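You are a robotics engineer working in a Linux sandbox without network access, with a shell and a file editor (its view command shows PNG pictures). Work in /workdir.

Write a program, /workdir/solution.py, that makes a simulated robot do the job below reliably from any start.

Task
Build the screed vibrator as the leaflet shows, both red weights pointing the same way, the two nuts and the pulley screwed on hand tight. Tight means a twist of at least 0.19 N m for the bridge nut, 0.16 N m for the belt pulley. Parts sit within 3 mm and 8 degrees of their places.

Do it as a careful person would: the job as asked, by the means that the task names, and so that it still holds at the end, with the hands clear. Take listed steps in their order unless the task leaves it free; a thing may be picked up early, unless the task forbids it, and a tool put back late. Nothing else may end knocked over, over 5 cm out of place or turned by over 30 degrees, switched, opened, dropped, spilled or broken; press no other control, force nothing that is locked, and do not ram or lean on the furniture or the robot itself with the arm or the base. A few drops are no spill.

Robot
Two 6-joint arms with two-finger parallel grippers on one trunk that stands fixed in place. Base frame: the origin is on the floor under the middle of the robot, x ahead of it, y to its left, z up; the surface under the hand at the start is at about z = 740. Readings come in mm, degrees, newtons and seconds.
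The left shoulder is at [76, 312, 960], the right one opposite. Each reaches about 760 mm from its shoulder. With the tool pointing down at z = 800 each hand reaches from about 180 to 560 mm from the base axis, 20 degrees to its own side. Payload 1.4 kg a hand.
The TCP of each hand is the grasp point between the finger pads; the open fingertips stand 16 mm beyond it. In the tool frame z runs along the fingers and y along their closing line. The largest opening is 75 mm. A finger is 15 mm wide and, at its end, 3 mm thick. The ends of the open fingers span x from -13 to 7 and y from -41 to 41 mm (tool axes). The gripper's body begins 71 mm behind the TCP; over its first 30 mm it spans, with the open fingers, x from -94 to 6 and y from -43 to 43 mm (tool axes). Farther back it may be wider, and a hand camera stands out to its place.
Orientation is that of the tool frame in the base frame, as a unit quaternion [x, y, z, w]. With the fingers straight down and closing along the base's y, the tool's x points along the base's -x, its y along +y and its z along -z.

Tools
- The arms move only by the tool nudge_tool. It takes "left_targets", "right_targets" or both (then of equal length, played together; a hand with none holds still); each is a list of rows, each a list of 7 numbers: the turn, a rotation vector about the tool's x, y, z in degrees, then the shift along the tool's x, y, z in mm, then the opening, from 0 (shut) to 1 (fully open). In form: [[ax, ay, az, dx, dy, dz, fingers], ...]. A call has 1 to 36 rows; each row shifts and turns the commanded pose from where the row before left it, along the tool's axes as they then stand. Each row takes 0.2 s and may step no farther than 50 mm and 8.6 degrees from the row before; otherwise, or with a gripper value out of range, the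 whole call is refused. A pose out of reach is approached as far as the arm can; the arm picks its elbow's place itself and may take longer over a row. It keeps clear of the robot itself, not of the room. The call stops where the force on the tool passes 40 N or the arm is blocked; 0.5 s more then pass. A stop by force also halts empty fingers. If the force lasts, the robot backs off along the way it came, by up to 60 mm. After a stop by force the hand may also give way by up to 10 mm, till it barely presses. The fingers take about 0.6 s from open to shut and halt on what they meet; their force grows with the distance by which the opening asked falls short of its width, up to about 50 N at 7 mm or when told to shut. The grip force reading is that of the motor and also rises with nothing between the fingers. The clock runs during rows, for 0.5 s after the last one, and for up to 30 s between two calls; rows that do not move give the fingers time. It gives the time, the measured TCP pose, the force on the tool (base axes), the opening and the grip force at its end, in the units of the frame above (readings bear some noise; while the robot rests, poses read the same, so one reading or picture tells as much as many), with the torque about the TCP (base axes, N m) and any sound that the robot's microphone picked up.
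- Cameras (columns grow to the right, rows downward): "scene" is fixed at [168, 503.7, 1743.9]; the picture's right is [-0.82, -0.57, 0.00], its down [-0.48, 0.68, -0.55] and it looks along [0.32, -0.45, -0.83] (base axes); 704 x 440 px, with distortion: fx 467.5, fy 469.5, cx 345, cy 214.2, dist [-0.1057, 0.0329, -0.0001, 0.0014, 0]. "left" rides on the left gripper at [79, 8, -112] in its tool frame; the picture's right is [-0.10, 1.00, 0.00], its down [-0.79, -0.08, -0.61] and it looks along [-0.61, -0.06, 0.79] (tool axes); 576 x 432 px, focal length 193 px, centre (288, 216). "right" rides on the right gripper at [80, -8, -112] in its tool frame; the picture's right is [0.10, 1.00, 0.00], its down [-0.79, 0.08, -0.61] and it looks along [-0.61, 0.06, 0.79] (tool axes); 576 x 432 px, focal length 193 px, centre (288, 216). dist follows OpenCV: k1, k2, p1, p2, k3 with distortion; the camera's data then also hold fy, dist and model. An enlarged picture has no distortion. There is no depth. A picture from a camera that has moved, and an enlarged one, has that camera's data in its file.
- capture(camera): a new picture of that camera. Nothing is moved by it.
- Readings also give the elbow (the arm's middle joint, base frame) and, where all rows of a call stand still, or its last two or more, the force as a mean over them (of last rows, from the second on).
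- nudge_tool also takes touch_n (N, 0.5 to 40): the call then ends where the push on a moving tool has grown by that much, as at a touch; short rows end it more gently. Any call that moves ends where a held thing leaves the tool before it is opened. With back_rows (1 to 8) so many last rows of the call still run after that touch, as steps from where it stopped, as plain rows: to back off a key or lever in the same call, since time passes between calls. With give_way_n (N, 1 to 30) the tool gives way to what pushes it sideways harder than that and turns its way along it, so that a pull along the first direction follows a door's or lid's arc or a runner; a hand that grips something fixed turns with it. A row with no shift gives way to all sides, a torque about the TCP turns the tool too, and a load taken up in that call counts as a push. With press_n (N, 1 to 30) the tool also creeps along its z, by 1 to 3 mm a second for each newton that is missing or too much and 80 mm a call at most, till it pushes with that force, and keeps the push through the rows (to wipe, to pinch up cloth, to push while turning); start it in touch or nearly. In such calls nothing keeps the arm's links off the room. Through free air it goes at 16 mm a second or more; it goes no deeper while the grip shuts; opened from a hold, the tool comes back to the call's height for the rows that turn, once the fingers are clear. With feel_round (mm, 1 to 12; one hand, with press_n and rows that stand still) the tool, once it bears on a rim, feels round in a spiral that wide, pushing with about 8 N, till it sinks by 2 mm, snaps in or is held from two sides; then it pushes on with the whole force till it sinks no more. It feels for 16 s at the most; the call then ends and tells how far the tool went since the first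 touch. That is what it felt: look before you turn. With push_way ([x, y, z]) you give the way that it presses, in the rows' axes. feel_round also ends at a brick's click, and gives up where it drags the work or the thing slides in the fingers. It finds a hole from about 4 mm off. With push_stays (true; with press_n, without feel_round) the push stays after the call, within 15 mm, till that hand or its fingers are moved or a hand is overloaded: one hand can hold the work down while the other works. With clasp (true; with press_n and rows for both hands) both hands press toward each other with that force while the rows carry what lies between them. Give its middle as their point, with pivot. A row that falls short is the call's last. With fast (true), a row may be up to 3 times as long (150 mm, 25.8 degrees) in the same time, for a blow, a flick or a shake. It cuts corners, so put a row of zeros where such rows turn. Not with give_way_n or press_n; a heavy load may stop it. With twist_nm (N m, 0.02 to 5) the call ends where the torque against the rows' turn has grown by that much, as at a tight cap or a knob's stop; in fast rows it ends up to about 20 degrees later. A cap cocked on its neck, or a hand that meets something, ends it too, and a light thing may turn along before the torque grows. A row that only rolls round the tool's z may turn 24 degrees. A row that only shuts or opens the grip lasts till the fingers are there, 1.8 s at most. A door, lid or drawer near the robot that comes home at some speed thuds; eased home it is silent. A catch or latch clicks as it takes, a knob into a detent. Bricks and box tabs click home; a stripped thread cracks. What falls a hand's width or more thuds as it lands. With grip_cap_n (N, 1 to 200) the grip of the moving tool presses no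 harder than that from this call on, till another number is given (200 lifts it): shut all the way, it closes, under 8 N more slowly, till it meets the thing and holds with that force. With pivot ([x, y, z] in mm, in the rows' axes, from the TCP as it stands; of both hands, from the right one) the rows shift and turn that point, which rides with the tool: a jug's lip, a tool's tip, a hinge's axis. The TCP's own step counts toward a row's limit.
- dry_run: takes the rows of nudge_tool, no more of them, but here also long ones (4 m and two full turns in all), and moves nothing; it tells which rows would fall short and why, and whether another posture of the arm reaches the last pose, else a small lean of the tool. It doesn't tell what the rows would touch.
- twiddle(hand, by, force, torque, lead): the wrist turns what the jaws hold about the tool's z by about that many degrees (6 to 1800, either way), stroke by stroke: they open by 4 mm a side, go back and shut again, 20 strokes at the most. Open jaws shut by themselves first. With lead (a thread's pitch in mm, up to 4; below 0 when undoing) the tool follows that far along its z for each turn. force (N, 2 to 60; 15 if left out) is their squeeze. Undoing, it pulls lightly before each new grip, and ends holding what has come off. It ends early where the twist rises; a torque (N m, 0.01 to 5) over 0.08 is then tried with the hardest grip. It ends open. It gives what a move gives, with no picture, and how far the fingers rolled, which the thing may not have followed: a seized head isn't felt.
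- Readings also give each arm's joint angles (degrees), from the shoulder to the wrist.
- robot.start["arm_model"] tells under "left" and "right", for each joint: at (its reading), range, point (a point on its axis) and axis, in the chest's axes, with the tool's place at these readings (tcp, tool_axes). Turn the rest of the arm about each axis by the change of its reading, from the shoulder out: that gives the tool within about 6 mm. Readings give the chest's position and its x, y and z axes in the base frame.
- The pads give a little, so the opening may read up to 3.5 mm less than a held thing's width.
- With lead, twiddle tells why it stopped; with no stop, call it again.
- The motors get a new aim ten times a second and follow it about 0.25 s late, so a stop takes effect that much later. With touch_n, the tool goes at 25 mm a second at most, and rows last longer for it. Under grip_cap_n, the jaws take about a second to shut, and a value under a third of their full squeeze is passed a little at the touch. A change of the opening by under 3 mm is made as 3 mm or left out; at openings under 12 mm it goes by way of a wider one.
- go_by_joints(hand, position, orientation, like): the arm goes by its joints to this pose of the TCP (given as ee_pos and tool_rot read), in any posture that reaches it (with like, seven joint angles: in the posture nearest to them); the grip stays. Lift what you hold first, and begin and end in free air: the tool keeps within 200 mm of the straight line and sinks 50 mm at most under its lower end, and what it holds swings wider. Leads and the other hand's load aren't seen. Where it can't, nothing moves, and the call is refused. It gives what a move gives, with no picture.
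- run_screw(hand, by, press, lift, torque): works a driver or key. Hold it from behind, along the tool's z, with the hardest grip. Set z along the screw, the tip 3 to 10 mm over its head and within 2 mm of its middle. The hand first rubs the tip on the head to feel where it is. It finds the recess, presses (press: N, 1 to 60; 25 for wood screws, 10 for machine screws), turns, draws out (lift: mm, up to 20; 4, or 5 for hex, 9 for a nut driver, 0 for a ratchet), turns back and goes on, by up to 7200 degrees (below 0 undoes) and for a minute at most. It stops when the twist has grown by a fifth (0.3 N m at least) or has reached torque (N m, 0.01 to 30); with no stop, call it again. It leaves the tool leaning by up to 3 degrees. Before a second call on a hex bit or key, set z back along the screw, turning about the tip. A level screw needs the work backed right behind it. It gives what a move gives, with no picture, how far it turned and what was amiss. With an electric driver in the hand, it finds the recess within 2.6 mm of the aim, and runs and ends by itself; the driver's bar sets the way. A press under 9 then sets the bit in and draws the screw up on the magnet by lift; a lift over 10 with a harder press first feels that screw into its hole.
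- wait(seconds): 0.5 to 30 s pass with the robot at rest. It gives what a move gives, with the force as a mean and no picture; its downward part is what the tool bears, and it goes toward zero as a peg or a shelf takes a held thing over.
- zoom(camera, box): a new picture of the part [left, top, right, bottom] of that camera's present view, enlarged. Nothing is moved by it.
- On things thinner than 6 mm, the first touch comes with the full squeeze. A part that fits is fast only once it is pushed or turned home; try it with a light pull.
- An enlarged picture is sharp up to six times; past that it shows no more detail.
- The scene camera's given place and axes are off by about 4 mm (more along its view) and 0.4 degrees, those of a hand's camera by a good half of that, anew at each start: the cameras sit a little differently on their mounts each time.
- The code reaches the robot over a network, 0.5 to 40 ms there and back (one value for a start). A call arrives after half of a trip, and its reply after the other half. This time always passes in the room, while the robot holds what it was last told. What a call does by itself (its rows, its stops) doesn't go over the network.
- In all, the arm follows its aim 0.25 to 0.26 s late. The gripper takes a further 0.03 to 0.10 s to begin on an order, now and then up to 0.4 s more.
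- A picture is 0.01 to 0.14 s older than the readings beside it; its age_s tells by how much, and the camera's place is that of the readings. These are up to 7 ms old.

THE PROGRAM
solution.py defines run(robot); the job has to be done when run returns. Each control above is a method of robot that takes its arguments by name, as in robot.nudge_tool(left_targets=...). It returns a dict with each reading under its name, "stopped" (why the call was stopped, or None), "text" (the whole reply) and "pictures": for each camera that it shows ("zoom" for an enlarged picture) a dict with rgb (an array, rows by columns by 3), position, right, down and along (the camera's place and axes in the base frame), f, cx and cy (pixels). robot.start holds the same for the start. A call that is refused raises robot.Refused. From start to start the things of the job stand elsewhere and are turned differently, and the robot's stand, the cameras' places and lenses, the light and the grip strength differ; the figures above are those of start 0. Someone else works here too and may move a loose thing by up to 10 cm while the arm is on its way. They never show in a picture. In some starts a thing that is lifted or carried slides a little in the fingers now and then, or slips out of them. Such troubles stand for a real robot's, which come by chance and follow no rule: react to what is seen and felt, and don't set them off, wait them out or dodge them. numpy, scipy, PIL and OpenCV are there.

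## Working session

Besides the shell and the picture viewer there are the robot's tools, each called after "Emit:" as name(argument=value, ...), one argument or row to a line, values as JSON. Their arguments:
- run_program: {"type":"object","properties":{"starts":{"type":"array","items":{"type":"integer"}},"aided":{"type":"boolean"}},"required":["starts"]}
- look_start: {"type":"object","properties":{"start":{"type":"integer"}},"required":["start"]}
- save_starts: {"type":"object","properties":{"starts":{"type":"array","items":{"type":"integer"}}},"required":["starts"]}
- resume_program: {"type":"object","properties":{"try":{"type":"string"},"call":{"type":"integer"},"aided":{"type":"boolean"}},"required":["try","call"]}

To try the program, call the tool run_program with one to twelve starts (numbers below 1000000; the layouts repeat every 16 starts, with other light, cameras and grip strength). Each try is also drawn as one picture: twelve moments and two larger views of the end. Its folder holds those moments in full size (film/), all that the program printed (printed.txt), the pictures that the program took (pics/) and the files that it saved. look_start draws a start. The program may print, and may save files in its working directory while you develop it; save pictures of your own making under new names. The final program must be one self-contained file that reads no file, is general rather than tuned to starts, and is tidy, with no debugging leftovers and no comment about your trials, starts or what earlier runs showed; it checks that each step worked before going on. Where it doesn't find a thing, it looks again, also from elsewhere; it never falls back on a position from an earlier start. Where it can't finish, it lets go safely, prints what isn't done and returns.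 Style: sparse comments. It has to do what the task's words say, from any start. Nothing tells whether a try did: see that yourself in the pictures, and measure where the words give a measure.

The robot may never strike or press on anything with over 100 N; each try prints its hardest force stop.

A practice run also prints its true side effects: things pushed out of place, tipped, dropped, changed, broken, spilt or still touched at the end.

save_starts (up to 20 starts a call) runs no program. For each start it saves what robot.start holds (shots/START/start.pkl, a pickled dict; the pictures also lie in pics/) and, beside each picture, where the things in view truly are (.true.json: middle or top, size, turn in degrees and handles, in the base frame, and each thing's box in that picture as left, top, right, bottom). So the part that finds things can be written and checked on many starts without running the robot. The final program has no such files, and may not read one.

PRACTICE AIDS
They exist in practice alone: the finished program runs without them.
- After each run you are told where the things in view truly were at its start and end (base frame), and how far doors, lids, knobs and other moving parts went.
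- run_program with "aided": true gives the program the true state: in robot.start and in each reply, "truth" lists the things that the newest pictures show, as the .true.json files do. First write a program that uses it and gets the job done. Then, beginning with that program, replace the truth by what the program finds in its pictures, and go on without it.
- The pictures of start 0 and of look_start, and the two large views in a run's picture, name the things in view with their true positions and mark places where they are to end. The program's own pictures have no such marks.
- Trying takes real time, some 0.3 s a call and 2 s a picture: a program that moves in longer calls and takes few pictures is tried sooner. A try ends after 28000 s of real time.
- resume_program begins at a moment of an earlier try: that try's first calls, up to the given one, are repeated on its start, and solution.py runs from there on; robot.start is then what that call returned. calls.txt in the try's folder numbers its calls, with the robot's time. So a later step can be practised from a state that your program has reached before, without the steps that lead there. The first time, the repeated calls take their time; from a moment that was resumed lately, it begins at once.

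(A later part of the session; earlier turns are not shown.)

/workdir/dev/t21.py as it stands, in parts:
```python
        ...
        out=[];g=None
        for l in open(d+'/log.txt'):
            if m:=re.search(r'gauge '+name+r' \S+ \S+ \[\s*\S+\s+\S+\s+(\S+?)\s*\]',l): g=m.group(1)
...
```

```bash
cd /workdir && cat src/g_plan.py src/h_skills.py
```

```text
# ---------------------------------------------------------------- choosing grips

BEST_RATE = 15.6
STEEPEST_FIT = 36
PRESS_JAWS = 28.0
RELEASE_GAP = 4.5
DRAG_TILTS, DRAG_ROLLS = (-10, 15, 30, 38, 44, 50, 58), (0, -55, 55, -85, 85, -108, 108)


def grip_on(kind, turn, tilt):
    """The tool's pose in the part's axes."""
    R = tool_axes(turn, tilt)
    p = (*kind.grip_at, 0) - R @ PAD
    return frame(R, (*p[:2], kind.tip - (TIP_CORNERS @ R[2]).min()))


def lowest_tip(R):
    heights = TIP_CORNERS @ R[2]
    return TIP_CORNERS[heights < heights.min() + 1].mean(0)


def touching(R, point):
    return frame(R, point - R @ lowest_tip(R))


def hooking(R, point):
    T = touching(R, point)
    return shift(*(point - apply(T, TIP_CORNERS.mean(0)))[:2]) @ T


def hover_over(kind):
    return max(45.0, kind.height - kind.tip + 16)


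def screwing_jaws(kind):
    return min(kind.width + 22, FULL_OPENING)


def steps_to(height, start=0.0):
    return tuple(np.linspace(start, height, int((height - start) / 22) + 2))


@dataclass
class Plan:
    score: float
    hand: Hand
    grip: np.ndarray
    gap: float = 0.0         # beside each finger before the grip
    goal: np.ndarray = None
    action: str = "move"     # move it on the bench, fit it, or drag it
    stroke: float = 0.0      # how far the hand can turn it there


def best_of(plans):
    return max(filter(None, plans), key=lambda plan: plan.score, default=None)


class Planner:
    """Rates hand poses for one part among the things as they lie now."""

    def __init__(self, bench, part, slack=0.0):
        self.bench, self.part, self.kind, self.slack = bench, part, part.kind, slack
        self.others, self.rated = bench.obstacles([part]), {}

    def rate(self, hand, T, opening, rises):
        """Higher is better; None if the hand cannot move along the upright line there."""
        key = hand.name, opening, rises, (T[:3] * (50, 50, 50, 1)).round().astype(int).tobytes()
        if key not in self.rated:
            self.rated[key] = None
            joints = [hand.joints_for(shift(z=rise) @ T) for rise in (rises[0], rises[-1])]
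            margin = min(joint_margin(hand.side, q) for q in joints)
            if margin < -self.slack:
                return None
            cloud = apply(T, gripper_cloud(opening))
            room = cloud[ABOVE_TIPS, 2].min() - self.bench.level - 3
            for rise in rises:
                room = min(room, self.others.clearance(cloud + rise * UP, 14))
                if room < 2.5 - self.slack:
                    return None
            failed = sum(max(0, 1 - norm(rotvec(inv(at) @ T)) / 22) for who, at in self.bench.failures
                         if who is hand and norm((at - T)[:2, 3]) < 50)
            self.rated[key] = (min(room, 12) - 0.5 * max(0, 7 - room) + 0.3 * min(margin, 12) - 0.3 * max(0, 40 - joints[1][2])
                               - 0.02 * abs(joints[0][4:]).sum() - 8 * failed)
        return self.rated[key]

    def turns(self):
        return self.kind.grip_turns or range(0, 360, 10)

    def grips(self, steepest=90):
        own = Obstacles(self.kind.boxes, 0)
        for turn, tilt in product(self.turns(), self.kind.tilts):
            grip = grip_on(self.kind, turn, tilt)
            if tilt <= steepest and own.clearance(apply(grip, BODY_CLOUD)) > 4:
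                yield grip, -0.08 * abs(tilt - 20) - 0.3 * max(0, tilt - 29)

    def picking(self, hand, grip, pose):
        """Score and gap beside each finger for taking the part from that pose, or None."""
        rises = (0, 14, max(hover_over(self.kind), self.bench.height_to_clear(pose)))
        for gap, cost in ((7.0, 0), (4.0, 3)):
            score = self.rate(hand, pose @ grip, min(self.kind.width + 2 * gap, FULL_OPENING), rises)
            if score is not None:
                sight = np.linspace(apply(pose @ grip, hand.eye[:3, 3]) + 18 * UP, apply(pose, (*self.kind.middle, self.kind.height)), 20)
                return score - cost - 0.6 * (8 - max(0, self.others.clearance(sight, 8))), gap
        return None

    def placing(self, hand, grip, goals, rises):
        """Score and goal for the best of the goals, or None."""
        rated = [(self.rate(hand, goal @ grip, self.kind.width + 2 * RELEASE_GAP, rises), goal) for goal in goals]
        return max((r for r in rated if r[0] is not None), key=lambda r: r[0], default=None)

    def starts(self):
        return [Plan(found[0] + merit, hand, grip, gap=found[1]) for hand in self.bench.hands
                for grip, merit in self.grips() if (found := self.picking(hand, grip, self.part.pose))]

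    def finishes(self, goals, rises, action="fit"):
        return [Plan(found[0] + merit, hand, grip, goal=found[1], action=action) for hand in self.bench.hands
                for grip, merit in self.grips(STEEPEST_FIT) if (found := self.placing(hand, grip, goals, rises))]

    def standing(self):
        """Finishes that stand the lying shaft up on the bench."""
        spots = [self.spots([side])[:1] for side in SIDE.values()]
        goals = [frame(rz(yaw), spot) @ inv(LAID_DOWN) for spot in sum(spots, []) for yaw in range(0, 360, 15)]
        return self.finishes(goals, steps_to(62), "move")

    def screwing(self, seat, rises):
        """Finishes from which the hand can turn the part by a long stroke, clockwise."""
        kind, plans = self.kind, []
        for hand, tilt in product(self.bench.hands, (15, 22, 29, 36)):
            headings = bearing_of(seat - shoulder(hand.side)) + np.arange(120, -121, -5)
            tools = [shift(*seat) @ grip_on(kind, heading, tilt) for heading in headings]
            scores = [self.rate(hand, T, screwing_jaws(kind), (0, 15)) for T in tools]
            windows = [(min(first, *scores[i:i + n]) + stroke / 6 - 20, headings[i], stroke)
                       for stroke in range(60, 121, kind.period or 30) for n in [stroke // 5 + 1] for i in range(len(scores) - n + 1)
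                       if None not in scores[i:i + n] and (first := self.rate(hand, tools[i], screwing_jaws(kind), rises)) is not None]
            if windows:
                score, heading, stroke = max(windows)
                plans += [Plan(score - 0.15 * abs(tilt - 22), hand, grip_on(kind, turn, tilt), 0, frame(rz(heading - turn), seat),
                               "fit", stroke) for turn in self.turns()]
        return [plan for plan in plans if plan.stroke == max(p.stroke for p in plans)]

    def from_pose(self, pose, finishes):
        """The best of these finishes that can begin at the pose."""
        best = None
        for plan in sorted(finishes, key=lambda p: -p.score):
            if best and plan.score + BEST_RATE < best.score:
                break
            if found := self.picking(plan.hand, plan.grip, pose):
                best = best_of([best, replace(plan, score=plan.score + found[0], gap=found[1])])
        return best

    def to_pose(self, pose, starts):
        """The best of these starts that can end at the pose on the bench, or at one that looks the same."""
        best, goals = None, [pose @ spin(turn) for turn in range(0, 360, self.kind.period or 10)]
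        for plan in sorted(starts, key=lambda p: -p.score):
            if best and plan.score + BEST_RATE < best.score + 1:
                break
            if found := self.placing(plan.hand, plan.grip, goals, (0, hover_over(self.kind))):
                best = best_of([best, replace(plan, score=plan.score + found[0], goal=found[1])])
        return best

    def spots(self, sides, shun=None):
        """Free places on the bench, those first that suit the arms on these sides."""
        grid = np.array(list(product(range(140, 640, 25), range(-700, 701, 25), [self.bench.level + 10])))
        room = self.others.gaps(grid).min(0) - self.kind.radius
        reach = np.array([np.linalg.norm((grid - shoulder(side))[:, :2], axis=1) for side in sides])
        cost = abs(reach - 370).max(0) + 0.1 * np.linalg.norm(grid - self.part.middle(), axis=1) - 2 * np.minimum(room, 55)
        usable = (room > 18) & self.bench.supports(grid, self.kind.radius + 50)
        if shun is not None:
            usable &= np.linalg.norm(grid - shun, axis=1) > 150 + self.kind.radius
        return [grid[i] - 10 * UP for i in np.argsort(cost) if usable[i]]

    def poses_at(self, spot):
        return [frame(rz(yaw), spot) @ inv(shift(*self.kind.middle)) for yaw in range(0, self.kind.period or 1, 15)]

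    def detour(self, starts, finishes):
        """The first leg of a way over the bench, which changes the hand or the part's heading."""
        best = None
        for n, spot in enumerate(self.spots({best_of(plans).hand.side for plans in (starts, finishes)})[:60:2]):
            for pose in self.poses_at(spot):
                second = self.from_pose(pose, finishes)
                first = second and self.to_pose(pose, starts)
                best = best_of([best, first and replace(first, score=first.score + second.score)])
            if best and n >= 3:
                break
        return best

    def aside(self, starts, shun=None):
        """A way to any free place."""
        for spot in self.spots([best_of(starts).hand.side], shun)[:60:2]:
            if plan := best_of(self.to_pose(pose, starts) for pose in self.poses_at(spot)):
                return plan
        return None

    def clearing(self, shun):
        """Any way of getting the part away from a point."""
        starts = self.starts()
        return starts and self.aside(starts, shun) or self.kind.name != "shaft" and self.dragging()

    def pressing(self, point, height, force, jaws):
        """A hand pose, in place of the grip, with both fingertips on either side of the point."""
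        plans = []
        for hand, heading, tilt in product(self.bench.hands, range(0, 360, 10), (13, 20, 27, 34)):
            T = touching(tool_axes(heading, tilt), point)
            score = self.rate(hand, T, jaws, steps_to(height))
            if score is not None:
                q = hand.joints_for(T)
                margin = joint_margin(hand.side, hand.leaning(q, lowest_tip(T[:3, :3]), -force * UP))
                plans.append(Plan(score - 0.2 * abs(tilt - 18) - 0.1 * abs(q[4]) + min(margin - 3, 0), hand, T))
        return best_of(plans)

    def dragging(self):
        """A straight pull to a place nearer by or with more room, the shut fingers in the part's bore or else on its top."""
        kind, pose, middle = self.kind, self.part.pose, self.part.middle()
        body, moves = apply(pose, kind.surface), []
        least = min(self.others.clearance(body) - 1, 8)
        for way in np.c_[arc(1, 0, 345, 24), np.zeros(24)]:
            for length in range(10, 141, 10):
                room = self.others.clearance(body + length * way, 45)
                if room < least or not self.bench.supports((middle + length * way)[None], kind.radius + 40)[0]:
                    break
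                reach = min(norm((middle + length * way - shoulder(side))[:2]) for side in SIDE.values())
                if length >= 40:
                    moves.append((room - 0.4 * max(0, reach - 590) - 0.4 * max(0, 260 - reach) - 0.08 * length, length, way))
        for _, length, way in sorted(moves, key=lambda move: -move[0])[:80]:
            plans = []
            for hook, hand, turn, tilt, roll in product((kind.name != "shaft", False), self.bench.hands, (0, -15, 15), DRAG_TILTS, DRAG_ROLLS):
                R = tool_axes(bearing_of(middle - shoulder(hand.side)) + turn, tilt, roll)
                T = hooking(R, apply(pose, kind.height * UP)) if hook else touching(R, middle + kind.height / 2 * UP + 0.38 * kind.width * way)
                scores = (self.rate(hand, shift(*(length * share * way)) @ T, 0, (0, 35)) for share in (0, 1, 0.33, 0.67))
                if len(scores := list(takewhile(lambda score: score is not None, scores))) == 4:
                    plans.append(Plan(min(scores) - 0.1 * abs(tilt - 15) + 8 * hook, hand, inv(pose) @ T, 0,
                                      shift(*(length * way)) @ pose, "drag"))
            if plans:
                return best_of(plans)
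        return None


# ---------------------------------------------------------------- taking and moving parts

def twin_near(kind, pose, like):
    """Of the poses in which a thing looks the same, the one turned most like another."""
    turn = bearing_of((inv(pose) @ like)[:, 0])
    return pose @ spin(turn - wrap(turn, kind.period) if kind.period else turn)


class Handler:
    """Takes parts, sets them down and drags them."""

    def __init__(self, bench, survey):
        self.bench, self.survey = bench, survey

    def sight(self, hand, part, radius):
        """The pose of a loose part in a fresh picture, or None."""
        kind = part.kind
        view = hand.look(part.middle(), max(kind.radius, kind.height / 2) + radius + 5)
        camera, others = hand.camera(view), self.bench.screens(view, [part])
        turns = (0,) if not kind.period else range(0, kind.period, 6) if radius > 20 else (-8, -4, 0, 4, 8)
        lifts = (-12, -6, 0, 6, 12) if radius > 20 else (-5, 0, 5) if radius > 8 else (0,)
        fit = view.locate(kind, inv(camera) @ part.pose, radius, (0.7, 0.7, 6, 9, 9, 6), turns, lifts,
                          max(0.6, kind.radius / 60, radius / 45), others)
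        log("sight", kind.name, radius, fit.quality, fit.seen, (camera @ fit.pose)[:3, 3] - part.pose[:3, 3])  #DBG
        keep("sight", view, kind.shape, fit.pose, others)  #DBG
        if fit.quality < kind.sure - 0.1 * (radius < 8) or fit.seen < 0.35:
            return None
        return twin_near(kind, camera @ fit.pose if part.perched else upright(camera @ fit.pose), part.pose)

    def approach(self, hand, part, grip, jaws):
        """Hovers over a part and brings its pose, its neighbours' and the hand's up to date."""
        bench = self.bench
        hand.fix, hand.jaws = np.eye(4), jaws
        rise = max(hover_over(part.kind), bench.height_to_clear(part.pose))
        bench.travel(hand, hand.joints_for(shift(z=rise) @ part.pose @ grip))
        oriented = norm(part.middle() - bench.base.middle()) < 170 and bench.orient(hand, 0.1 if part.perched else 0.5)
        seen = self.sight(hand, part, 13)
        if seen is None:
            seen = self.sight(hand, part, 40)
        if seen is None or any(norm((p.pose - seen)[:3, 3]) < 15 for p in bench.parts if p is not part and p.state == "loose"):
            part.state = "lost"
            raise Trouble(f"the {part.kind.name} is not where it was")
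        error = (part.pose - seen)[:3, 3]
        error = shift(*error) if not oriented and norm(error) < 15 else shift(z=0 if part.perched else error[2])
        hand.fix, part.pose = error @ hand.fix, error @ seen
        cloud = apply(part.pose @ grip, gripper_cloud(jaws))
        for other in bench.parts:
            if other is not part and other.state == "loose" and Obstacles(other.boxes(), 0).clearance(cloud) < 14:
                if (seen := self.sight(hand, other, 13)) is not None:
                    other.pose = shift(z=(other.pose - seen)[2, 3]) @ seen

    def close_in(self, hand, part, grip, low):
        hand.settle(shift(z=hover_over(part.kind)) @ part.pose @ grip, 2.5, 3)
        hand.settle(shift(z=low) @ part.pose @ grip, 1.5, 3)
        seen = self.sight(hand, part, 6)
        if seen is None:
            raise Trouble(f"the {part.kind.name} is not where it was")
        error = shift(*(part.pose - seen)[:3, 3])
        hand.fix, part.pose = error @ hand.fix, error @ seen
        hand.settle(shift(z=low) @ part.pose @ grip, 1.3)

    def take(self, part, plan):
        hand, kind, bench = plan.hand, part.kind, self.bench
        self.approach(hand, part, plan.grip, min(kind.width + 2 * plan.gap, FULL_OPENING))
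        if Planner(bench, part, 1.5).rate(hand, part.pose @ plan.grip, hand.jaws, (0, 14, hover_over(kind))) is None:
            raise Trouble(f"there is no room to take the {kind.name}")
        self.close_in(hand, part, plan.grip, np.clip(kind.height - kind.tip + 7, 15, 25))
        goal = part.pose @ plan.grip
        hand.settle(shift(z=3) @ goal, 2.5, 2, 6)
        hand.settle(goal, 1.0, 4)
        log("grip error", *hand.error(goal, PAD))  #DBG
        miss = hand.error(goal, PAD)[0]
        if norm(miss[:2]) > 3.5 or not -3.2 < miss[2] < 8:
            raise Trouble(f"the fingers did not get around the {kind.name}")
        part.grip, part.in_hand = plan.grip, inv(hand.pose()) @ part.pose
        part.in_hand[1, 3] = inv(plan.grip)[1, 3]
        hand.set_jaws(0)
        hand.held, part.state, part.perched = part, "held", False
        hand.lift(max(28, bench.height_to_clear(part.pose)))
        self.inspect(hand)

    def inspect(self, hand):
        """Measures how the held part sits in the fingers; tells how far its origin had shifted."""
        part, kind = hand.held, hand.held.kind
        view = hand.look(apply(hand.pose() @ part.in_hand, (*kind.middle, kind.height / 2)), max(kind.radius, kind.height / 2) + 9)
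        if not hand.grips(kind):
            raise Trouble(f"the {kind.name} is not in the fingers")
        view.blockers.pop()
        shape, into, others = [*kind.shape, *kind.flanks], inv(hand.eye), self.bench.screens(view)
        fit = view.refine(shape, into @ part.in_hand, (3,) * 6, (9, 7, 5, 4, 3, 2, 1.5, 1, 1), others)
        if fit.quality < kind.sure + 0.1:
            poses, cell = [into @ about(PAD, ry(pivot)) @ part.in_hand for pivot in range(-36, 37, 4)], max(0.5, kind.bulk / 65)
            wider = view.find(shape, poses, disc(22 * cell, cell) @ into[:3, [0, 2, 1]].T, cell, (3,) * 6, others, 5)
            fit = max(fit, wider, key=lambda f: f.quality - 0.004 * norm(rotvec(part.grip @ hand.eye @ f.pose)[:2]))
        moved = inv(part.in_hand) @ hand.eye @ fit.pose
        keep("held", view, shape, fit.pose, others)  #DBG
        log("held", kind.name, fit.quality, fit.seen, moved[:3, 3], rotvec(moved), hand.opening)  #DBG
        if fit.quality < 0.45:
            raise Trouble(f"the {kind.name} sits askew in the fingers")
        part.in_hand = hand.eye @ fit.pose
        return norm(moved[:3, 3])

    def let_go(self, hand, state):
        part, bench = hand.held, self.bench
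        hand.push(part.in_hand[:3, 3], -0.5 * UP)
        obstacles, width = bench.obstacles(), part.kind.width
        gap = next((gap for gap in (10, 7) if obstacles.clearance(apply(hand.pose(), gripper_cloud(width + 2 * gap))) > 2.5), RELEASE_GAP)
        part.pose, part.state, hand.held = hand.pose() @ part.in_hand, state, None
        hand.set_jaws(width + 2 * gap)

    def put_down(self, hand, goal):
        part, bench = hand.held, self.bench
        hand.fix, planned = np.eye(4), part.in_hand
        bench.travel(hand, hand.joints_for(shift(z=45) @ goal @ inv(part.in_hand)))
        with suppress(Trouble):
            self.inspect(hand)
        if Planner(bench, part, 2.5).placing(hand, inv(part.in_hand), [goal], (0, 18)) is None:
            part.in_hand = planned
        hand.settle(shift(z=18) @ goal @ inv(part.in_hand), 1.5, 4)
        hand.lower(part.in_hand[:3, 3], -UP, 45, 1.5)
        self.let_go(hand, "loose")
        if part.kind is LYING_SHAFT and lean_of(goal) > 45:
            part.kind, part.pose = SHAFT, part.pose @ LAID_DOWN
        part.pose = bench.grounded(upright(part.pose))
        log("put down", part.kind.name, part.pose[:3, 3], bearing_of(part.pose[:, 0]))  #DBG
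        hand.slide(shift(z=hover_over(part.kind) + 10), 8)

    def drag(self, part, plan):
        hand, move = plan.hand, plan.goal @ inv(part.pose)
        self.approach(hand, part, plan.grip, 0)
        self.close_in(hand, part, plan.grip, 10)
        tip = lowest_tip(hand.pose()[:3, :3])
        hand.lower(tip, -UP, 20, 1)
        hand.pull(tip, move[:3, 3], 7)
        hand.push(tip, 0 * UP)
        part.pose = shift(*(apply(hand.pose(), tip) - apply(part.pose @ plan.grip, tip))[:2]) @ part.pose
        part.pose, part.perched = self.bench.grounded(upright(part.pose)), False
        hand.slide(shift(z=45), 8)
        if (seen := self.sight(hand, part, 40)) is not None:
            part.pose = self.bench.grounded(seen)

    def choose(self, name, finishes_of):
        """The part to move next, and how."""
        bench = self.bench
        loose = [part for part in bench.parts if part.kind.name == name and part.state == "loose"]
        planners = [Planner(bench, part) for part in [part for part in loose if part.perched] or loose]
        finishes = {p: p.standing() if p.kind is LYING_SHAFT else finishes_of(p) for p in planners}
        if not any(finishes.values()):
            raise Trouble(f"no hand can bring the {name} to its place")
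        ways = (lambda p: p.from_pose(p.part.pose, finishes[p]),
                lambda p: (starts := p.starts()) and finishes[p] and p.detour(starts, finishes[p]),
                lambda p: name != "shaft" and p.dragging())
        for way in ways:
            if options := [(p.part, plan) for p in planners if (plan := way(p))]:
                return max(options, key=lambda option: option[1].score)
        wanted = planners[0].part
        for part in sorted(bench.parts, key=lambda part: norm(part.middle() - wanted.middle())):
            if part.state == "loose" and part is not wanted and part.kind is not BLOCK and norm(part.middle() - wanted.middle()) < 140:
                if plan := Planner(bench, part).clearing(wanted.middle()):
                    return part, plan
        if wanted.kind is LYING_SHAFT and (plan := planners[0].dragging()):
            return wanted, plan
        raise Trouble(f"the {name} cannot be reached")

    def fetch(self, name, finishes_of):
        """Takes a part in a grip with which it can be fitted, moving it or others first if need be."""
        for _ in range(8):
            part, plan = self.choose(name, finishes_of)
            log("plan", part.kind.name, part.middle()[:2], plan.hand.name, plan.action, plan.score, "gap", plan.gap, "tilt", 180 - lean_of(plan.grip), "to", plan.goal[:2, 3], plan.stroke)  #DBG
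            if plan.action == "drag":
                self.drag(part, plan)
                continue
            self.take(part, plan)
            if plan.action == "fit":
                return plan
            self.put_down(plan.hand, plan.goal)
        raise Trouble(f"the {name} could not be brought within reach")

    def free_hands(self):
        """After trouble: sets down what is still held and lifts the hands clear."""
        bench = self.bench
        for hand in bench.hands:
            if hand.parked:
                continue
            bench.failures.append((hand, hand.pose()))
            part = hand.held
            if part and not hand.grips(part.kind):
                part.pose, part.state, hand.held = bench.grounded(upright(hand.pose() @ part.in_hand)), "lost", None
            hand.push(PAD, 0 * UP)
            if not hand.held:
                hand.set_jaws(hand.opening + 2 * RELEASE_GAP)
            tips = apply(hand.pose(), PAD)
            hand.lift(max(bench.level + 70 - tips[2], bench.height_to_clear(shift(*tips)) + 15))
            if hand.held:
                self.set_aside(hand)

    def set_aside(self, hand):
        part = hand.held
        for in_hand in (part.in_hand, inv(part.grip)):
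            if plan := Planner(self.bench, part, 1.5).aside([Plan(0, hand, inv(in_hand))]):
                part.in_hand = in_hand
                return self.put_down(hand, plan.goal)
        raise Trouble(f"there is no place to put the {part.kind.name} down")
```

```bash
cd /workdir && cat src/d_hand.py && cat dev/off.py && for r in 049 050 051 053; do grep -H "sink" runs/${r}_start*/log.txt | grep -v " 0 4 \[" | grep -E "weight|spacer" | sed 's/runs\///; s/\/log.txt//' | awk '{print}' | cut -c1-150; done | head -120
```

```text
# ---------------------------------------------------------------- one arm

STIFFNESS = np.array([80, 80, 80, 10, 10, 10]) * 1000 * np.radians(1) ** 2    # N mm per square degree
TWIST_STOP, SLIP_STOP = "torque", "left the tool"


class Hand:
    """An arm with its gripper and camera. Poses are true ones unless they are called readings."""

    def __init__(self, robot, name):
        self.robot, self.name, self.side = robot, name, SIDE[name]
        self.note(robot.start)
        self.command, self.jaws = self.reading, FULL_OPENING
        self.mount = inv(self.reading) @ View(robot.start["pictures"][name]).told
        self.eye, self.flange, self.offsets = self.mount, np.eye(4), np.zeros(6)
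        self.fix = np.eye(4)      # what the last picture of the base adds to the model
        self.held = None
        self.parked, self.resting = False, True

    def note(self, reply):
        n = self.name
        if n + "_ee_pos" in reply:
            self.reading = frame(Rotation.from_quat(reply[n + "_tool_rot"]).as_matrix(), reply[n + "_ee_pos"])
            self.opening, self.angles = reply[n + "_opening"], reply[n + "_joint angles"]
            self.force, self.torque = np.array(reply[n + "_ft_force"]), np.array(reply[n + "_torque"])

    def model(self, joints):
        return forward(self.side, joints + self.offsets) @ self.flange

    def pose(self):
        return self.fix @ self.model(inverse(self.side, self.reading))

    def joints_for(self, T):
        return inverse(self.side, inv(self.fix) @ T @ inv(self.flange)) - self.offsets

    def reading_for(self, T):
        return forward(self.side, self.joints_for(T))

    def margin(self, T):
        return joint_margin(self.side, self.joints_for(T))

    def rows(self, readings):
        """Rows at the controller's resolution; the command follows them."""
        rows = []
        for target in readings:
            D = inv(self.command) @ target
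            turn, step = rotvec(D).round(2), D[:3, 3].round(1)
            self.command = self.command @ frame(rot(turn), step)
            rows.append([float(v) for v in (*turn, *step, self.jaws / FULL_OPENING)])
        return rows

    def play(self, readings, **options):
        """Commands these readings row by row; tells why the arm stopped early, if it did."""
        self.parked, self.resting = False, False
        readings = [reachable(self.side, T) for T in readings]
        path = [T for A, B in zip([self.command, *readings], readings) for T in between(A, B, 45, 8.3)]
        for i in range(0, len(path), 36):
            before = self.command
            try:
                reply = self.robot.nudge_tool(**{self.name + "_targets": self.rows(path[i:i + 36])}, **options)
            except self.robot.Refused as refusal:
                self.command = before
                raise Trouble(f"a move was refused ({refusal})") from None
            self.note(reply)
            if "out of reach" in reply["text"]: log("REACH", [l[:200] for l in reply["text"].split("\n") if "out of reach" in l])  #DBG
            if stopped := reply["stopped"] or "out of reach" in reply["text"] and "out of reach":
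                self.command = self.reading
                if "torque" not in stopped: log("stopped", self.name, stopped[:110])  #DBG
                if not any(cause in stopped for cause in (TWIST_STOP, SLIP_STOP)):
                    self.rebase()
                if self.held and SLIP_STOP in stopped:
                    raise Trouble(f"the {self.held.kind.name} slipped out")
                return stopped
        return ""

    def rebase(self):
        """Makes the present pose the command, which is not known once rows have fallen short."""
        with suppress(self.robot.Refused):
            self.note(self.robot.go_by_joints(hand=self.name, position=self.reading[:3, 3].tolist(), like=list(self.angles),
                                              orientation=Rotation.from_matrix(self.reading[:3, :3]).as_quat().tolist()))

    def rest(self):
        """Waits till the soft arm has stopped swinging."""
        for _ in range(6):
            if self.resting:
                break
            before = self.reading
            self.note(self.robot.wait(seconds=0.5))
            change = inv(before) @ self.reading
            self.resting = norm(change[:3, 3]) < 0.5 and norm(rotvec(change)) < 0.15
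            if not self.resting: log("swinging", norm(change[:3, 3]), norm(rotvec(change)))  #DBG

    def drive(self, postures, **options):
        return self.play([forward(self.side, q) for q in postures], **options)

    def jacobian(self, q, point):
        """How a point of the tool moves per degree of each joint."""
        return np.array([apply(self.fix @ self.model(q + e), point) - apply(self.fix @ self.model(q - e), point)
                         for e in np.eye(6) / 2]).T

    def leaning(self, q, point, force):
        """The joints' command with which, standing at q, a point of the tool pushes with this force."""
        return q + self.jacobian(q, point).T @ force / STIFFNESS

    def blend(self, postures, rows=4):
        """Drives through postures, coming over to them from the present command in so many rows."""
        gap = inverse(self.side, self.command) - postures[0]
        return self.drive([q + gap * max(0, 1 - i / rows) for i, q in enumerate(postures, 1)])

    def push(self, point, force):
        return self.blend([self.leaning(inverse(self.side, self.reading), point, force)] * 6)

    def stir(self, T, point, force, aside, twist=0.0, rows=4):
        """Pushes from a pose, turning about the point and circling with a side force that swells and fades."""
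        postures = []
        for share in np.r_[0, 0, np.linspace(0, 1, 28), 1]:
            q = self.joints_for(about(apply(T, point), rz(twist * share)) @ T)
            c, s = cos_sin(1200 * share)
            postures.append(self.leaning(q, point, force + aside * np.sin(np.pi * share) * rz(q[0]) @ (c, s / 2, 0)))
        return self.blend(postures, rows)

    def slide(self, move, step=12.0):
        """Moves by a displacement given in the room's axes, keeping the command's lead."""
        here = self.pose()
        lead = self.reading @ inv(self.command)
        return self.play([inv(lead) @ self.reading_for(T) for T in eased(here, move @ here, step, 6)])

    def lift(self, height):
        """Rises by that much, making up for the sag under a load."""
        self.settle(shift(z=height) @ self.pose(), 7, 3, 8)

    def load(self):
        """The weight that explains how far the tool hangs under its command."""
        J = self.jacobian(inverse(self.side, self.reading), PAD)[2]
        return float(np.clip(J @ self.lead() / (J @ (J / STIFFNESS)), 0, 6))

    def lower(self, point, way, most, force):
        """Moves a point of the tool along a way till it is held back with about this force, or has gone that far."""
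        J = self.jacobian(inverse(self.side, self.reading), point).T @ way
        lag = force * J @ (J / STIFFNESS) + 1.5
        start, sent, gone = apply(self.pose(), point), 0.0, 0.0
        while gone < most and sent - gone < lag:
            step = min(10, lag + 2.5 - max(0, sent - gone))
            if self.slide(shift(*(step * way)), 3.5):
                break
            sent, gone = sent + step, (apply(self.pose(), point) - start) @ way
        return gone

    def turn(self, centre, angle, rise=0.0, step=8.0, down=0.0, aside=0.0, **options):
        """Turns about the upright through the centre, pushing down and along the jaws' closing line."""
        n = int(np.ceil(abs(angle) / step))
        poses = [shift(z=rise * i / n) @ about(centre, rz(angle * i / n)) @ self.pose() for i in [*range(1, n + 1), n]]
        return self.drive([self.leaning(self.joints_for(T), PAD, aside * T[:3, 1] - down * UP) for T in poses], **options)

    def pull(self, point, move, down):
        """Draws a point of the tool along while it bears down."""
        self.push(point, -down * UP)
        poses, force = between(self.pose(), shift(*move) @ self.pose(), 5, 5), down * (0.4 * move / norm(move) - UP)
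        return self.blend([self.leaning(self.joints_for(T), point, force) for T in poses + poses[-1:]])

    def heading(self):
        return bearing_of(self.pose()[:, 1]) - 90

    def error(self, goal, point=(0, 0, 0)):
        """How far a point of the tool and the tool's axes are from where the goal has them."""
        self.rest()
        here = self.pose()
        return apply(goal, point) - apply(here, point), rotvec(goal @ inv(here))

    def lead(self):
        return inverse(self.side, self.command) - inverse(self.side, self.reading)

    def swoop(self, joints, rise):
        """Comes down to a command always by the same path, which makes the joints' lag repeat."""
        end, aside = forward(self.side, joints), rz(joints[0])[:, 1] * 0.35
        path = [shift(*(rise * (h * UP + max(0, 2 * h - 1) * aside))) @ end for h in (1, 0.8, 0.58, 0.39, 0.24, 0.13, 0.05, 0)]
        return self.play(between(self.command, path[0], 10, 4) + path)

    def settle(self, goal, within=1.0, tries=5, step=12.0):
        for _ in range(tries):
            miss, turn = self.error(goal)
            if norm(miss) < within and norm(turn) < within:
                return True
            if self.slide(goal @ inv(self.pose()), step):
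                return False
        return norm(self.error(goal)[0]) < 2 * within

    def swing(self, waypoints):
        """Goes through joint waypoints."""
        path, q = [], inverse(self.side, self.command)
        for target in waypoints:
            for n in range(1, 400):
                leg = [forward(self.side, q + (target - q) * i / n) for i in range(n + 1)]
                steps = [inv(A) @ B for A, B in zip(leg, leg[1:])]
                if all(norm(D[:3, 3]) < 36 and np.trace(D[:3, :3]) > 1 + 2 * cos_sin(7.5)[0] for D in steps):
                    break
            path, q = path + leg[1:], target
        return self.play(path + path[-1:] * 2)

    def set_jaws(self, width):
        self.jaws = float(np.clip(width, 0, FULL_OPENING))
        self.play([self.command] * 2)

    def grips(self, kind):
        return abs(self.opening - kind.width + 1) < 4

    def view_of(self, picture):
        view = View(picture)
        view.hand, view.joints = self, inverse(self.side, view.told @ inv(self.mount))
        view.blockers = [(gripper_hulls(self.opening), inv(self.eye))]
        if self.held:
            view.blockers.append((self.held.kind.shape, inv(self.eye) @ self.held.in_hand))
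        return view

    def zoom(self, left, top, width):
        width = int(np.clip(width, 96, 576)) // 4 * 4
        left, top = int(np.clip(left, 0, 576 - width)), int(np.clip(top, 0, 432 - width * 3 // 4))
        self.rest()
        reply = self.robot.zoom(camera=self.name, box=[left, top, left + width, top + width * 3 // 4])
        return self.view_of(reply["pictures"]["zoom"])

    def look(self, point, radius):
        """A picture enlarged around a ball in the room."""
        self.rest()
        X = apply(inv(self.pose() @ self.eye), point)
        u, v = (288, 216) + 193.4 * X[:2] / max(X[2], 20)
        width = np.clip(2.7 * 193.4 * radius * norm(X) / max(X[2], 20) ** 2, 96, 576)
        return self.zoom(u - width / 2, v - width * 3 / 8, width)

    def camera(self, view):
        return self.fix @ self.model(view.joints) @ self.eye

    def find_fingers(self):
        """Places the camera relative to the fingertips."""
        view, start = self.zoom(180, 135, 216), inv(self.mount)
        view.blockers = []
        nudges = [np.zeros(3), *(3.5 * s * axis for axis in np.eye(3) for s in (-1, 1))]
        fit = max((view.refine(finger_edges(self.opening), start @ shift(*d), (0.1, 0.1, 0.1, 4, 4, 4),
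                               (8, 6, 4, 3, 2, 1.5, 1, 1), prior=start) for d in nudges), key=lambda f: f.quality)
        log("fingers", self.name, fit.quality, (self.mount @ fit.pose)[:3, 3])  #DBG
        keep("fingers", view, finger_edges(self.opening), fit.pose)  #DBG
        if fit.quality > 0.5:
            self.eye = inv(fit.pose)
        return fit.quality > 0.5


import sys;sys.path.insert(0,'/workdir/dev')
from lib import *
from PIL import Image
_c={}
def calls(run):
    if run not in _c: _c[run]=pickle.load(open(f'/workdir/runs/{run}/log.pkl','rb'))
    return _c[run]
def pic(run,i):
    """picture of the i-th (0-based) logged call"""
    p=list(calls(run)[i][2]['pictures'].values())[0]
    for f in sorted(glob.glob(f'/workdir/runs/{run}/pics/*.json')):
        if 'true' in f: continue
        d=json.load(open(f))
        if np.allclose(d['position'],p['position']) and abs(d['f']-p['f'])<.01 and abs(d['cx']-p['cx'])<.01 and abs(d.get('age_s',0)-p.get('age_s',0))<1e-4:
            d['rgb']=np.array(Image.open(f[:-5]+'.png').convert('RGB')); return d
def view_at(b,run,i):
    n,k,d=calls(run)[i]; h=[h for h in b.hands if h.name==k['camera']][0]; h.note(d); return h,h.view_of(pic(run,i))
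051_start44:[624 735s] sink upper weight 4 4 [-0.19 -1.86 -0.21] [ 0.51 -1.11  0.37] [-0.56  0.11 -0.22]
051_start45:[284 410s] sink lower weight 4 4 [0.34 0.21 0.05] [0.14 0.37 0.43] [-0.05 -0.08  0.39]
051_start45:[442 583s] sink upper weight 4 4 [-0.72  1.03 19.37] [ 0.61 -1.9   0.65] [-1.03 -0.51  3.47]
051_start46:[292 429s] sink lower weight 4 4 [-0.33  0.15  0.03] [ 0.05  0.45 -0.52] [-0.22 -0.01  0.01]
051_start46:[424 562s] sink upper weight 4 4 [-0.04  1.04 -0.65] [ 0.09  0.77 -0.2 ] [-0.44  0.33 -0.08]
051_start48:[305 424s] sink lower weight 4 4 [ 0.75  0.14 50.67] [-0.32 -1.39 49.03] [-0.11 -0.22  3.52]
051_start48:[308 436s] sink lower weight -8 4 [-0.32 -1.39 49.03] [-0.6  -1.33 27.43] [-0.96  1.   -3.79]
051_start48:[316 452s] sink lower weight 13 4 [-0.89  1.1  -1.03] [0.31 0.13 0.02] [-0.17  0.83 -3.84]
051_start48:[369 512s] sink spacer 3 4 [ 1.9  -4.08 32.85] [ 2.01 -2.09 31.86] [-0.36 -0.54  3.01]
051_start48:[372 522s] sink spacer -6 4 [ 2.01 -2.09 31.86] [-0.89 -0.19 19.62] [ 0.12  0.38 -2.55]
051_start48:[380 537s] sink spacer 6 4 [ 1.49 -2.03  0.66] [ 1.36 -1.4   1.08] [-0.19 -0.16 -2.39]
051_start49:[377 520s] sink lower weight 4 4 [-0.85  1.64 51.31] [ 1.72 -3.45 29.53] [-1.34 -0.06  3.62]
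051_start49:[385 534s] sink lower weight -8 4 [ 0.24 -1.54 -1.35] [ 0.15 -1.98 -0.05] [-1.07  0.14  3.8 ]
051_start49:[525 667s] sink spacer 3 4 [ 1.71  1.7  32.84] [-3.48 -2.99 16.48] [-1.25  0.83  2.92]
051_start49:[532 681s] sink spacer -6 4 [-1.12  0.58  0.53] [-0.16 -0.03 -0.02] [-0.61  0.15  2.84]
051_start49:[642 794s] sink upper weight 4 4 [-0.08  1.95 20.03] [-0.04 -1.38  0.37] [-1.2  -0.16  3.64]
051_start52:[482 610s] sink spacer 3 4 [ 3.92 -1.61 32.88] [-0.92  1.28 20.53] [0.02 0.28 3.26]
051_start52:[490 624s] sink spacer -6 4 [2.49 1.29 0.34] [1.87 0.4  0.9 ] [-0.06 -0.47  3.32]
051_start52:[592 737s] sink upper weight 4 4 [-0.21  2.46 19.42] [ 1.43 -1.9   0.5 ] [-1.01  0.06  3.69]
051_start57:[476 615s] sink upper weight 4 4 [ 0.36 -0.27 -0.7 ] [ 0.16 -0.16 -0.36] [-0.64 -0.26 -0.11]
053_start72:[325 649s] sink lower weight 4 9.5 [0.57 0.84 4.66] [0.14 0.34 3.98] [-0.61 -0.03  3.86]
053_start72:[328 663s] sink lower weight -8 15.0 [0.14 0.34 3.98] [0.52 0.59 3.86] [-0.46 -0.16  0.81]
053_start72:[331 679s] sink lower weight 13 20.5 [0.52 0.59 3.86] [0.05 0.17 3.41] [-1.1  -0.2   3.73]
053_start72:[334 696s] sink lower weight -18 26.0 [0.05 0.17 3.41] [ 0.38 -0.27  3.88] [-0.96 -0.05  0.61]
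053_start72:[338 714s] sink lower weight 24 31.5 [ 0.38 -0.27  3.88] [ 0.34 -2.24  1.91] [-2.57 -0.69  3.23]
053_start72:[342 731s] sink lower weight -30 37.0 [ 0.34 -2.24  1.91] [ 5.05  8.73 15.64] [ 0.32 -2.29  0.49]
053_start76:[316 637s] sink lower weight 4 4 [-0.5   1.71 50.39] [ 0.92 -2.25 30.49] [-0.97 -0.32  3.76]
053_start76:[324 660s] sink lower weight -8 4 [-0.54  0.06 -0.75] [-0.27 -0.71 -0.4 ] [-0.43 -0.26  3.74]
053_start76:[392 773s] sink spacer 3 4 [ 4.22  0.03 32.42] [-4.32 -2.47 13.49] [-0.49  1.54  2.29]
053_start76:[399 789s] sink spacer -6 4 [ 1.17 -0.56 -0.23] [0.87 0.38 0.14] [0.08 0.16 2.46]
053_start76:[533 987s] sink upper weight 4 4 [-0.13 -0.12 -0.91] [ 0.21 -0.3  -0.31] [-0.57 -0.06  0.36]
053_start77:[288 613s] sink lower weight 4 4 [-0.71  2.14 51.2 ] [ 1.5  -2.55 31.12] [-1.31 -0.48  3.47]
053_start77:[296 639s] sink lower weight -8 4 [-1.13 -1.29 -0.11] [ 0.55 -1.24 -0.21] [-0.92  0.01  3.47]
053_start77:[374 767s] sink spacer 3 4 [ 0.01 -0.39 -0.39] [ 0.14 -0.37 -0.13] [ 0.24 -0.19 -0.35]
053_start77:[477 955s] sink upper weight 4 4 [ 0.83  2.   19.75] [ 0.5  -1.72  0.76] [-0.96 -0.23  3.78]
053_start78:[325 644s] sink lower weight 4 4 [-0.89  1.97 50.84] [ 1.34 -1.97 24.42] [-1.48 -0.34  3.57]
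053_start78:[332 666s] sink lower weight -8 4 [ 0.08 -0.16 -0.76] [ 0.27 -0.34 -0.37] [-1.45 -0.23  3.55]
053_start78:[455 854s] sink spacer 3 4 [ 1.73 -3.21 33.  ] [-0.01  2.55 17.41] [0.7  0.47 3.44]
053_start78:[462 874s] sink spacer -6 4 [2.39 0.2  0.63] [ 1.03 -0.28  0.9 ] [0.31 0.15 3.53]
053_start78:[534 997s] sink upper weight 4 4 [-0.39  2.67 19.67] [ 0.49 -0.92 -0.75] [-0.78 -0.03  3.92]
053_start79:[364 718s] sink spacer 3 4 [ 0.67  1.89 32.08] [ 0.86 -1.88 22.92] [-0.74 -0.22  2.84]
053_start79:[374 742s] sink spacer -6 4 [-0.7   0.59 -0.84] [-0.68  0.88 -0.54] [-0.09 -0.08  2.96]
053_start80:[302 600s] sink lower weight 4 4 [ 1.32  1.97 51.21] [-1.23 -2.71 30.9 ] [-1.48 -0.12  3.87]
053_start80:[310 621s] sink lower weight -8 4 [-0.12 -0.79 -0.76] [-0.28 -0.76  0.3 ] [-0.47 -0.72  4.02]
053_start80:[379 729s] sink spacer 3 4 [ 0.77 -1.84 33.1 ] [-2.93  1.82 18.45] [0.82 0.79 2.84]
053_start80:[387 748s] sink spacer -6 4 [-1.22 -0.56  0.35] [-0.61  0.22 -0.21] [0.15 0.08 3.05]
053_start81:[377 777s] sink lower weight 4 4 [-0.32  1.48 51.05] [ 1.44 -4.14 29.84] [-1.52 -0.32  3.5 ]
053_start81:[385 794s] sink lower weight -8 4 [ 0.24 -1.17 -0.75] [ 0.54 -1.51 -0.2 ] [-0.9  -0.16  3.57]
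053_start81:[648 1181s] sink upper weight 4 4 [ 0.68  1.86 19.52] [ 0.75 -3.55 -0.55] [-1.58 -0.37  3.68]
053_start82:[513 935s] sink upper weight 4 4 [ 0.64  2.52 19.52] [-0.48 -1.81  3.6 ] [-1.09  0.22  3.62]
053_start82:[518 952s] sink upper weight -8 4 [-0.87  0.65 -0.77] [-0.32 -0.25 -0.57] [-0.67  0.05  3.82]
053_start83:[324 645s] sink lower weight 4 4 [-0.98  1.15 51.41] [ 1.99 -5.02 36.88] [-1.64 -0.08  4.  ]
053_start83:[333 668s] sink lower weight -8 4 [ 0.29 -2.92  0.02] [ 0.53 -2.64  0.2 ] [-1.1   0.55  4.18]
053_start83:[400 780s] sink spacer 3 4 [-1.47 -2.03 33.22] [-1.36 -2.9  18.93] [-1.23  0.6   2.56]
053_start83:[408 800s] sink spacer -6 4 [-1.28  0.22 -0.31] [-0.34 -0.06  0.16] [-0.48  0.12  2.55]
053_start83:[516 983s] sink upper weight 4 4 [-0.13  1.73 19.91] [ 0.23 -1.64  0.67] [-1.06 -0.22  3.67]grep: runs/049_start*/log.txt: No such file or directory
grep: runs/050_start*/log.txt: No such file or directory
```

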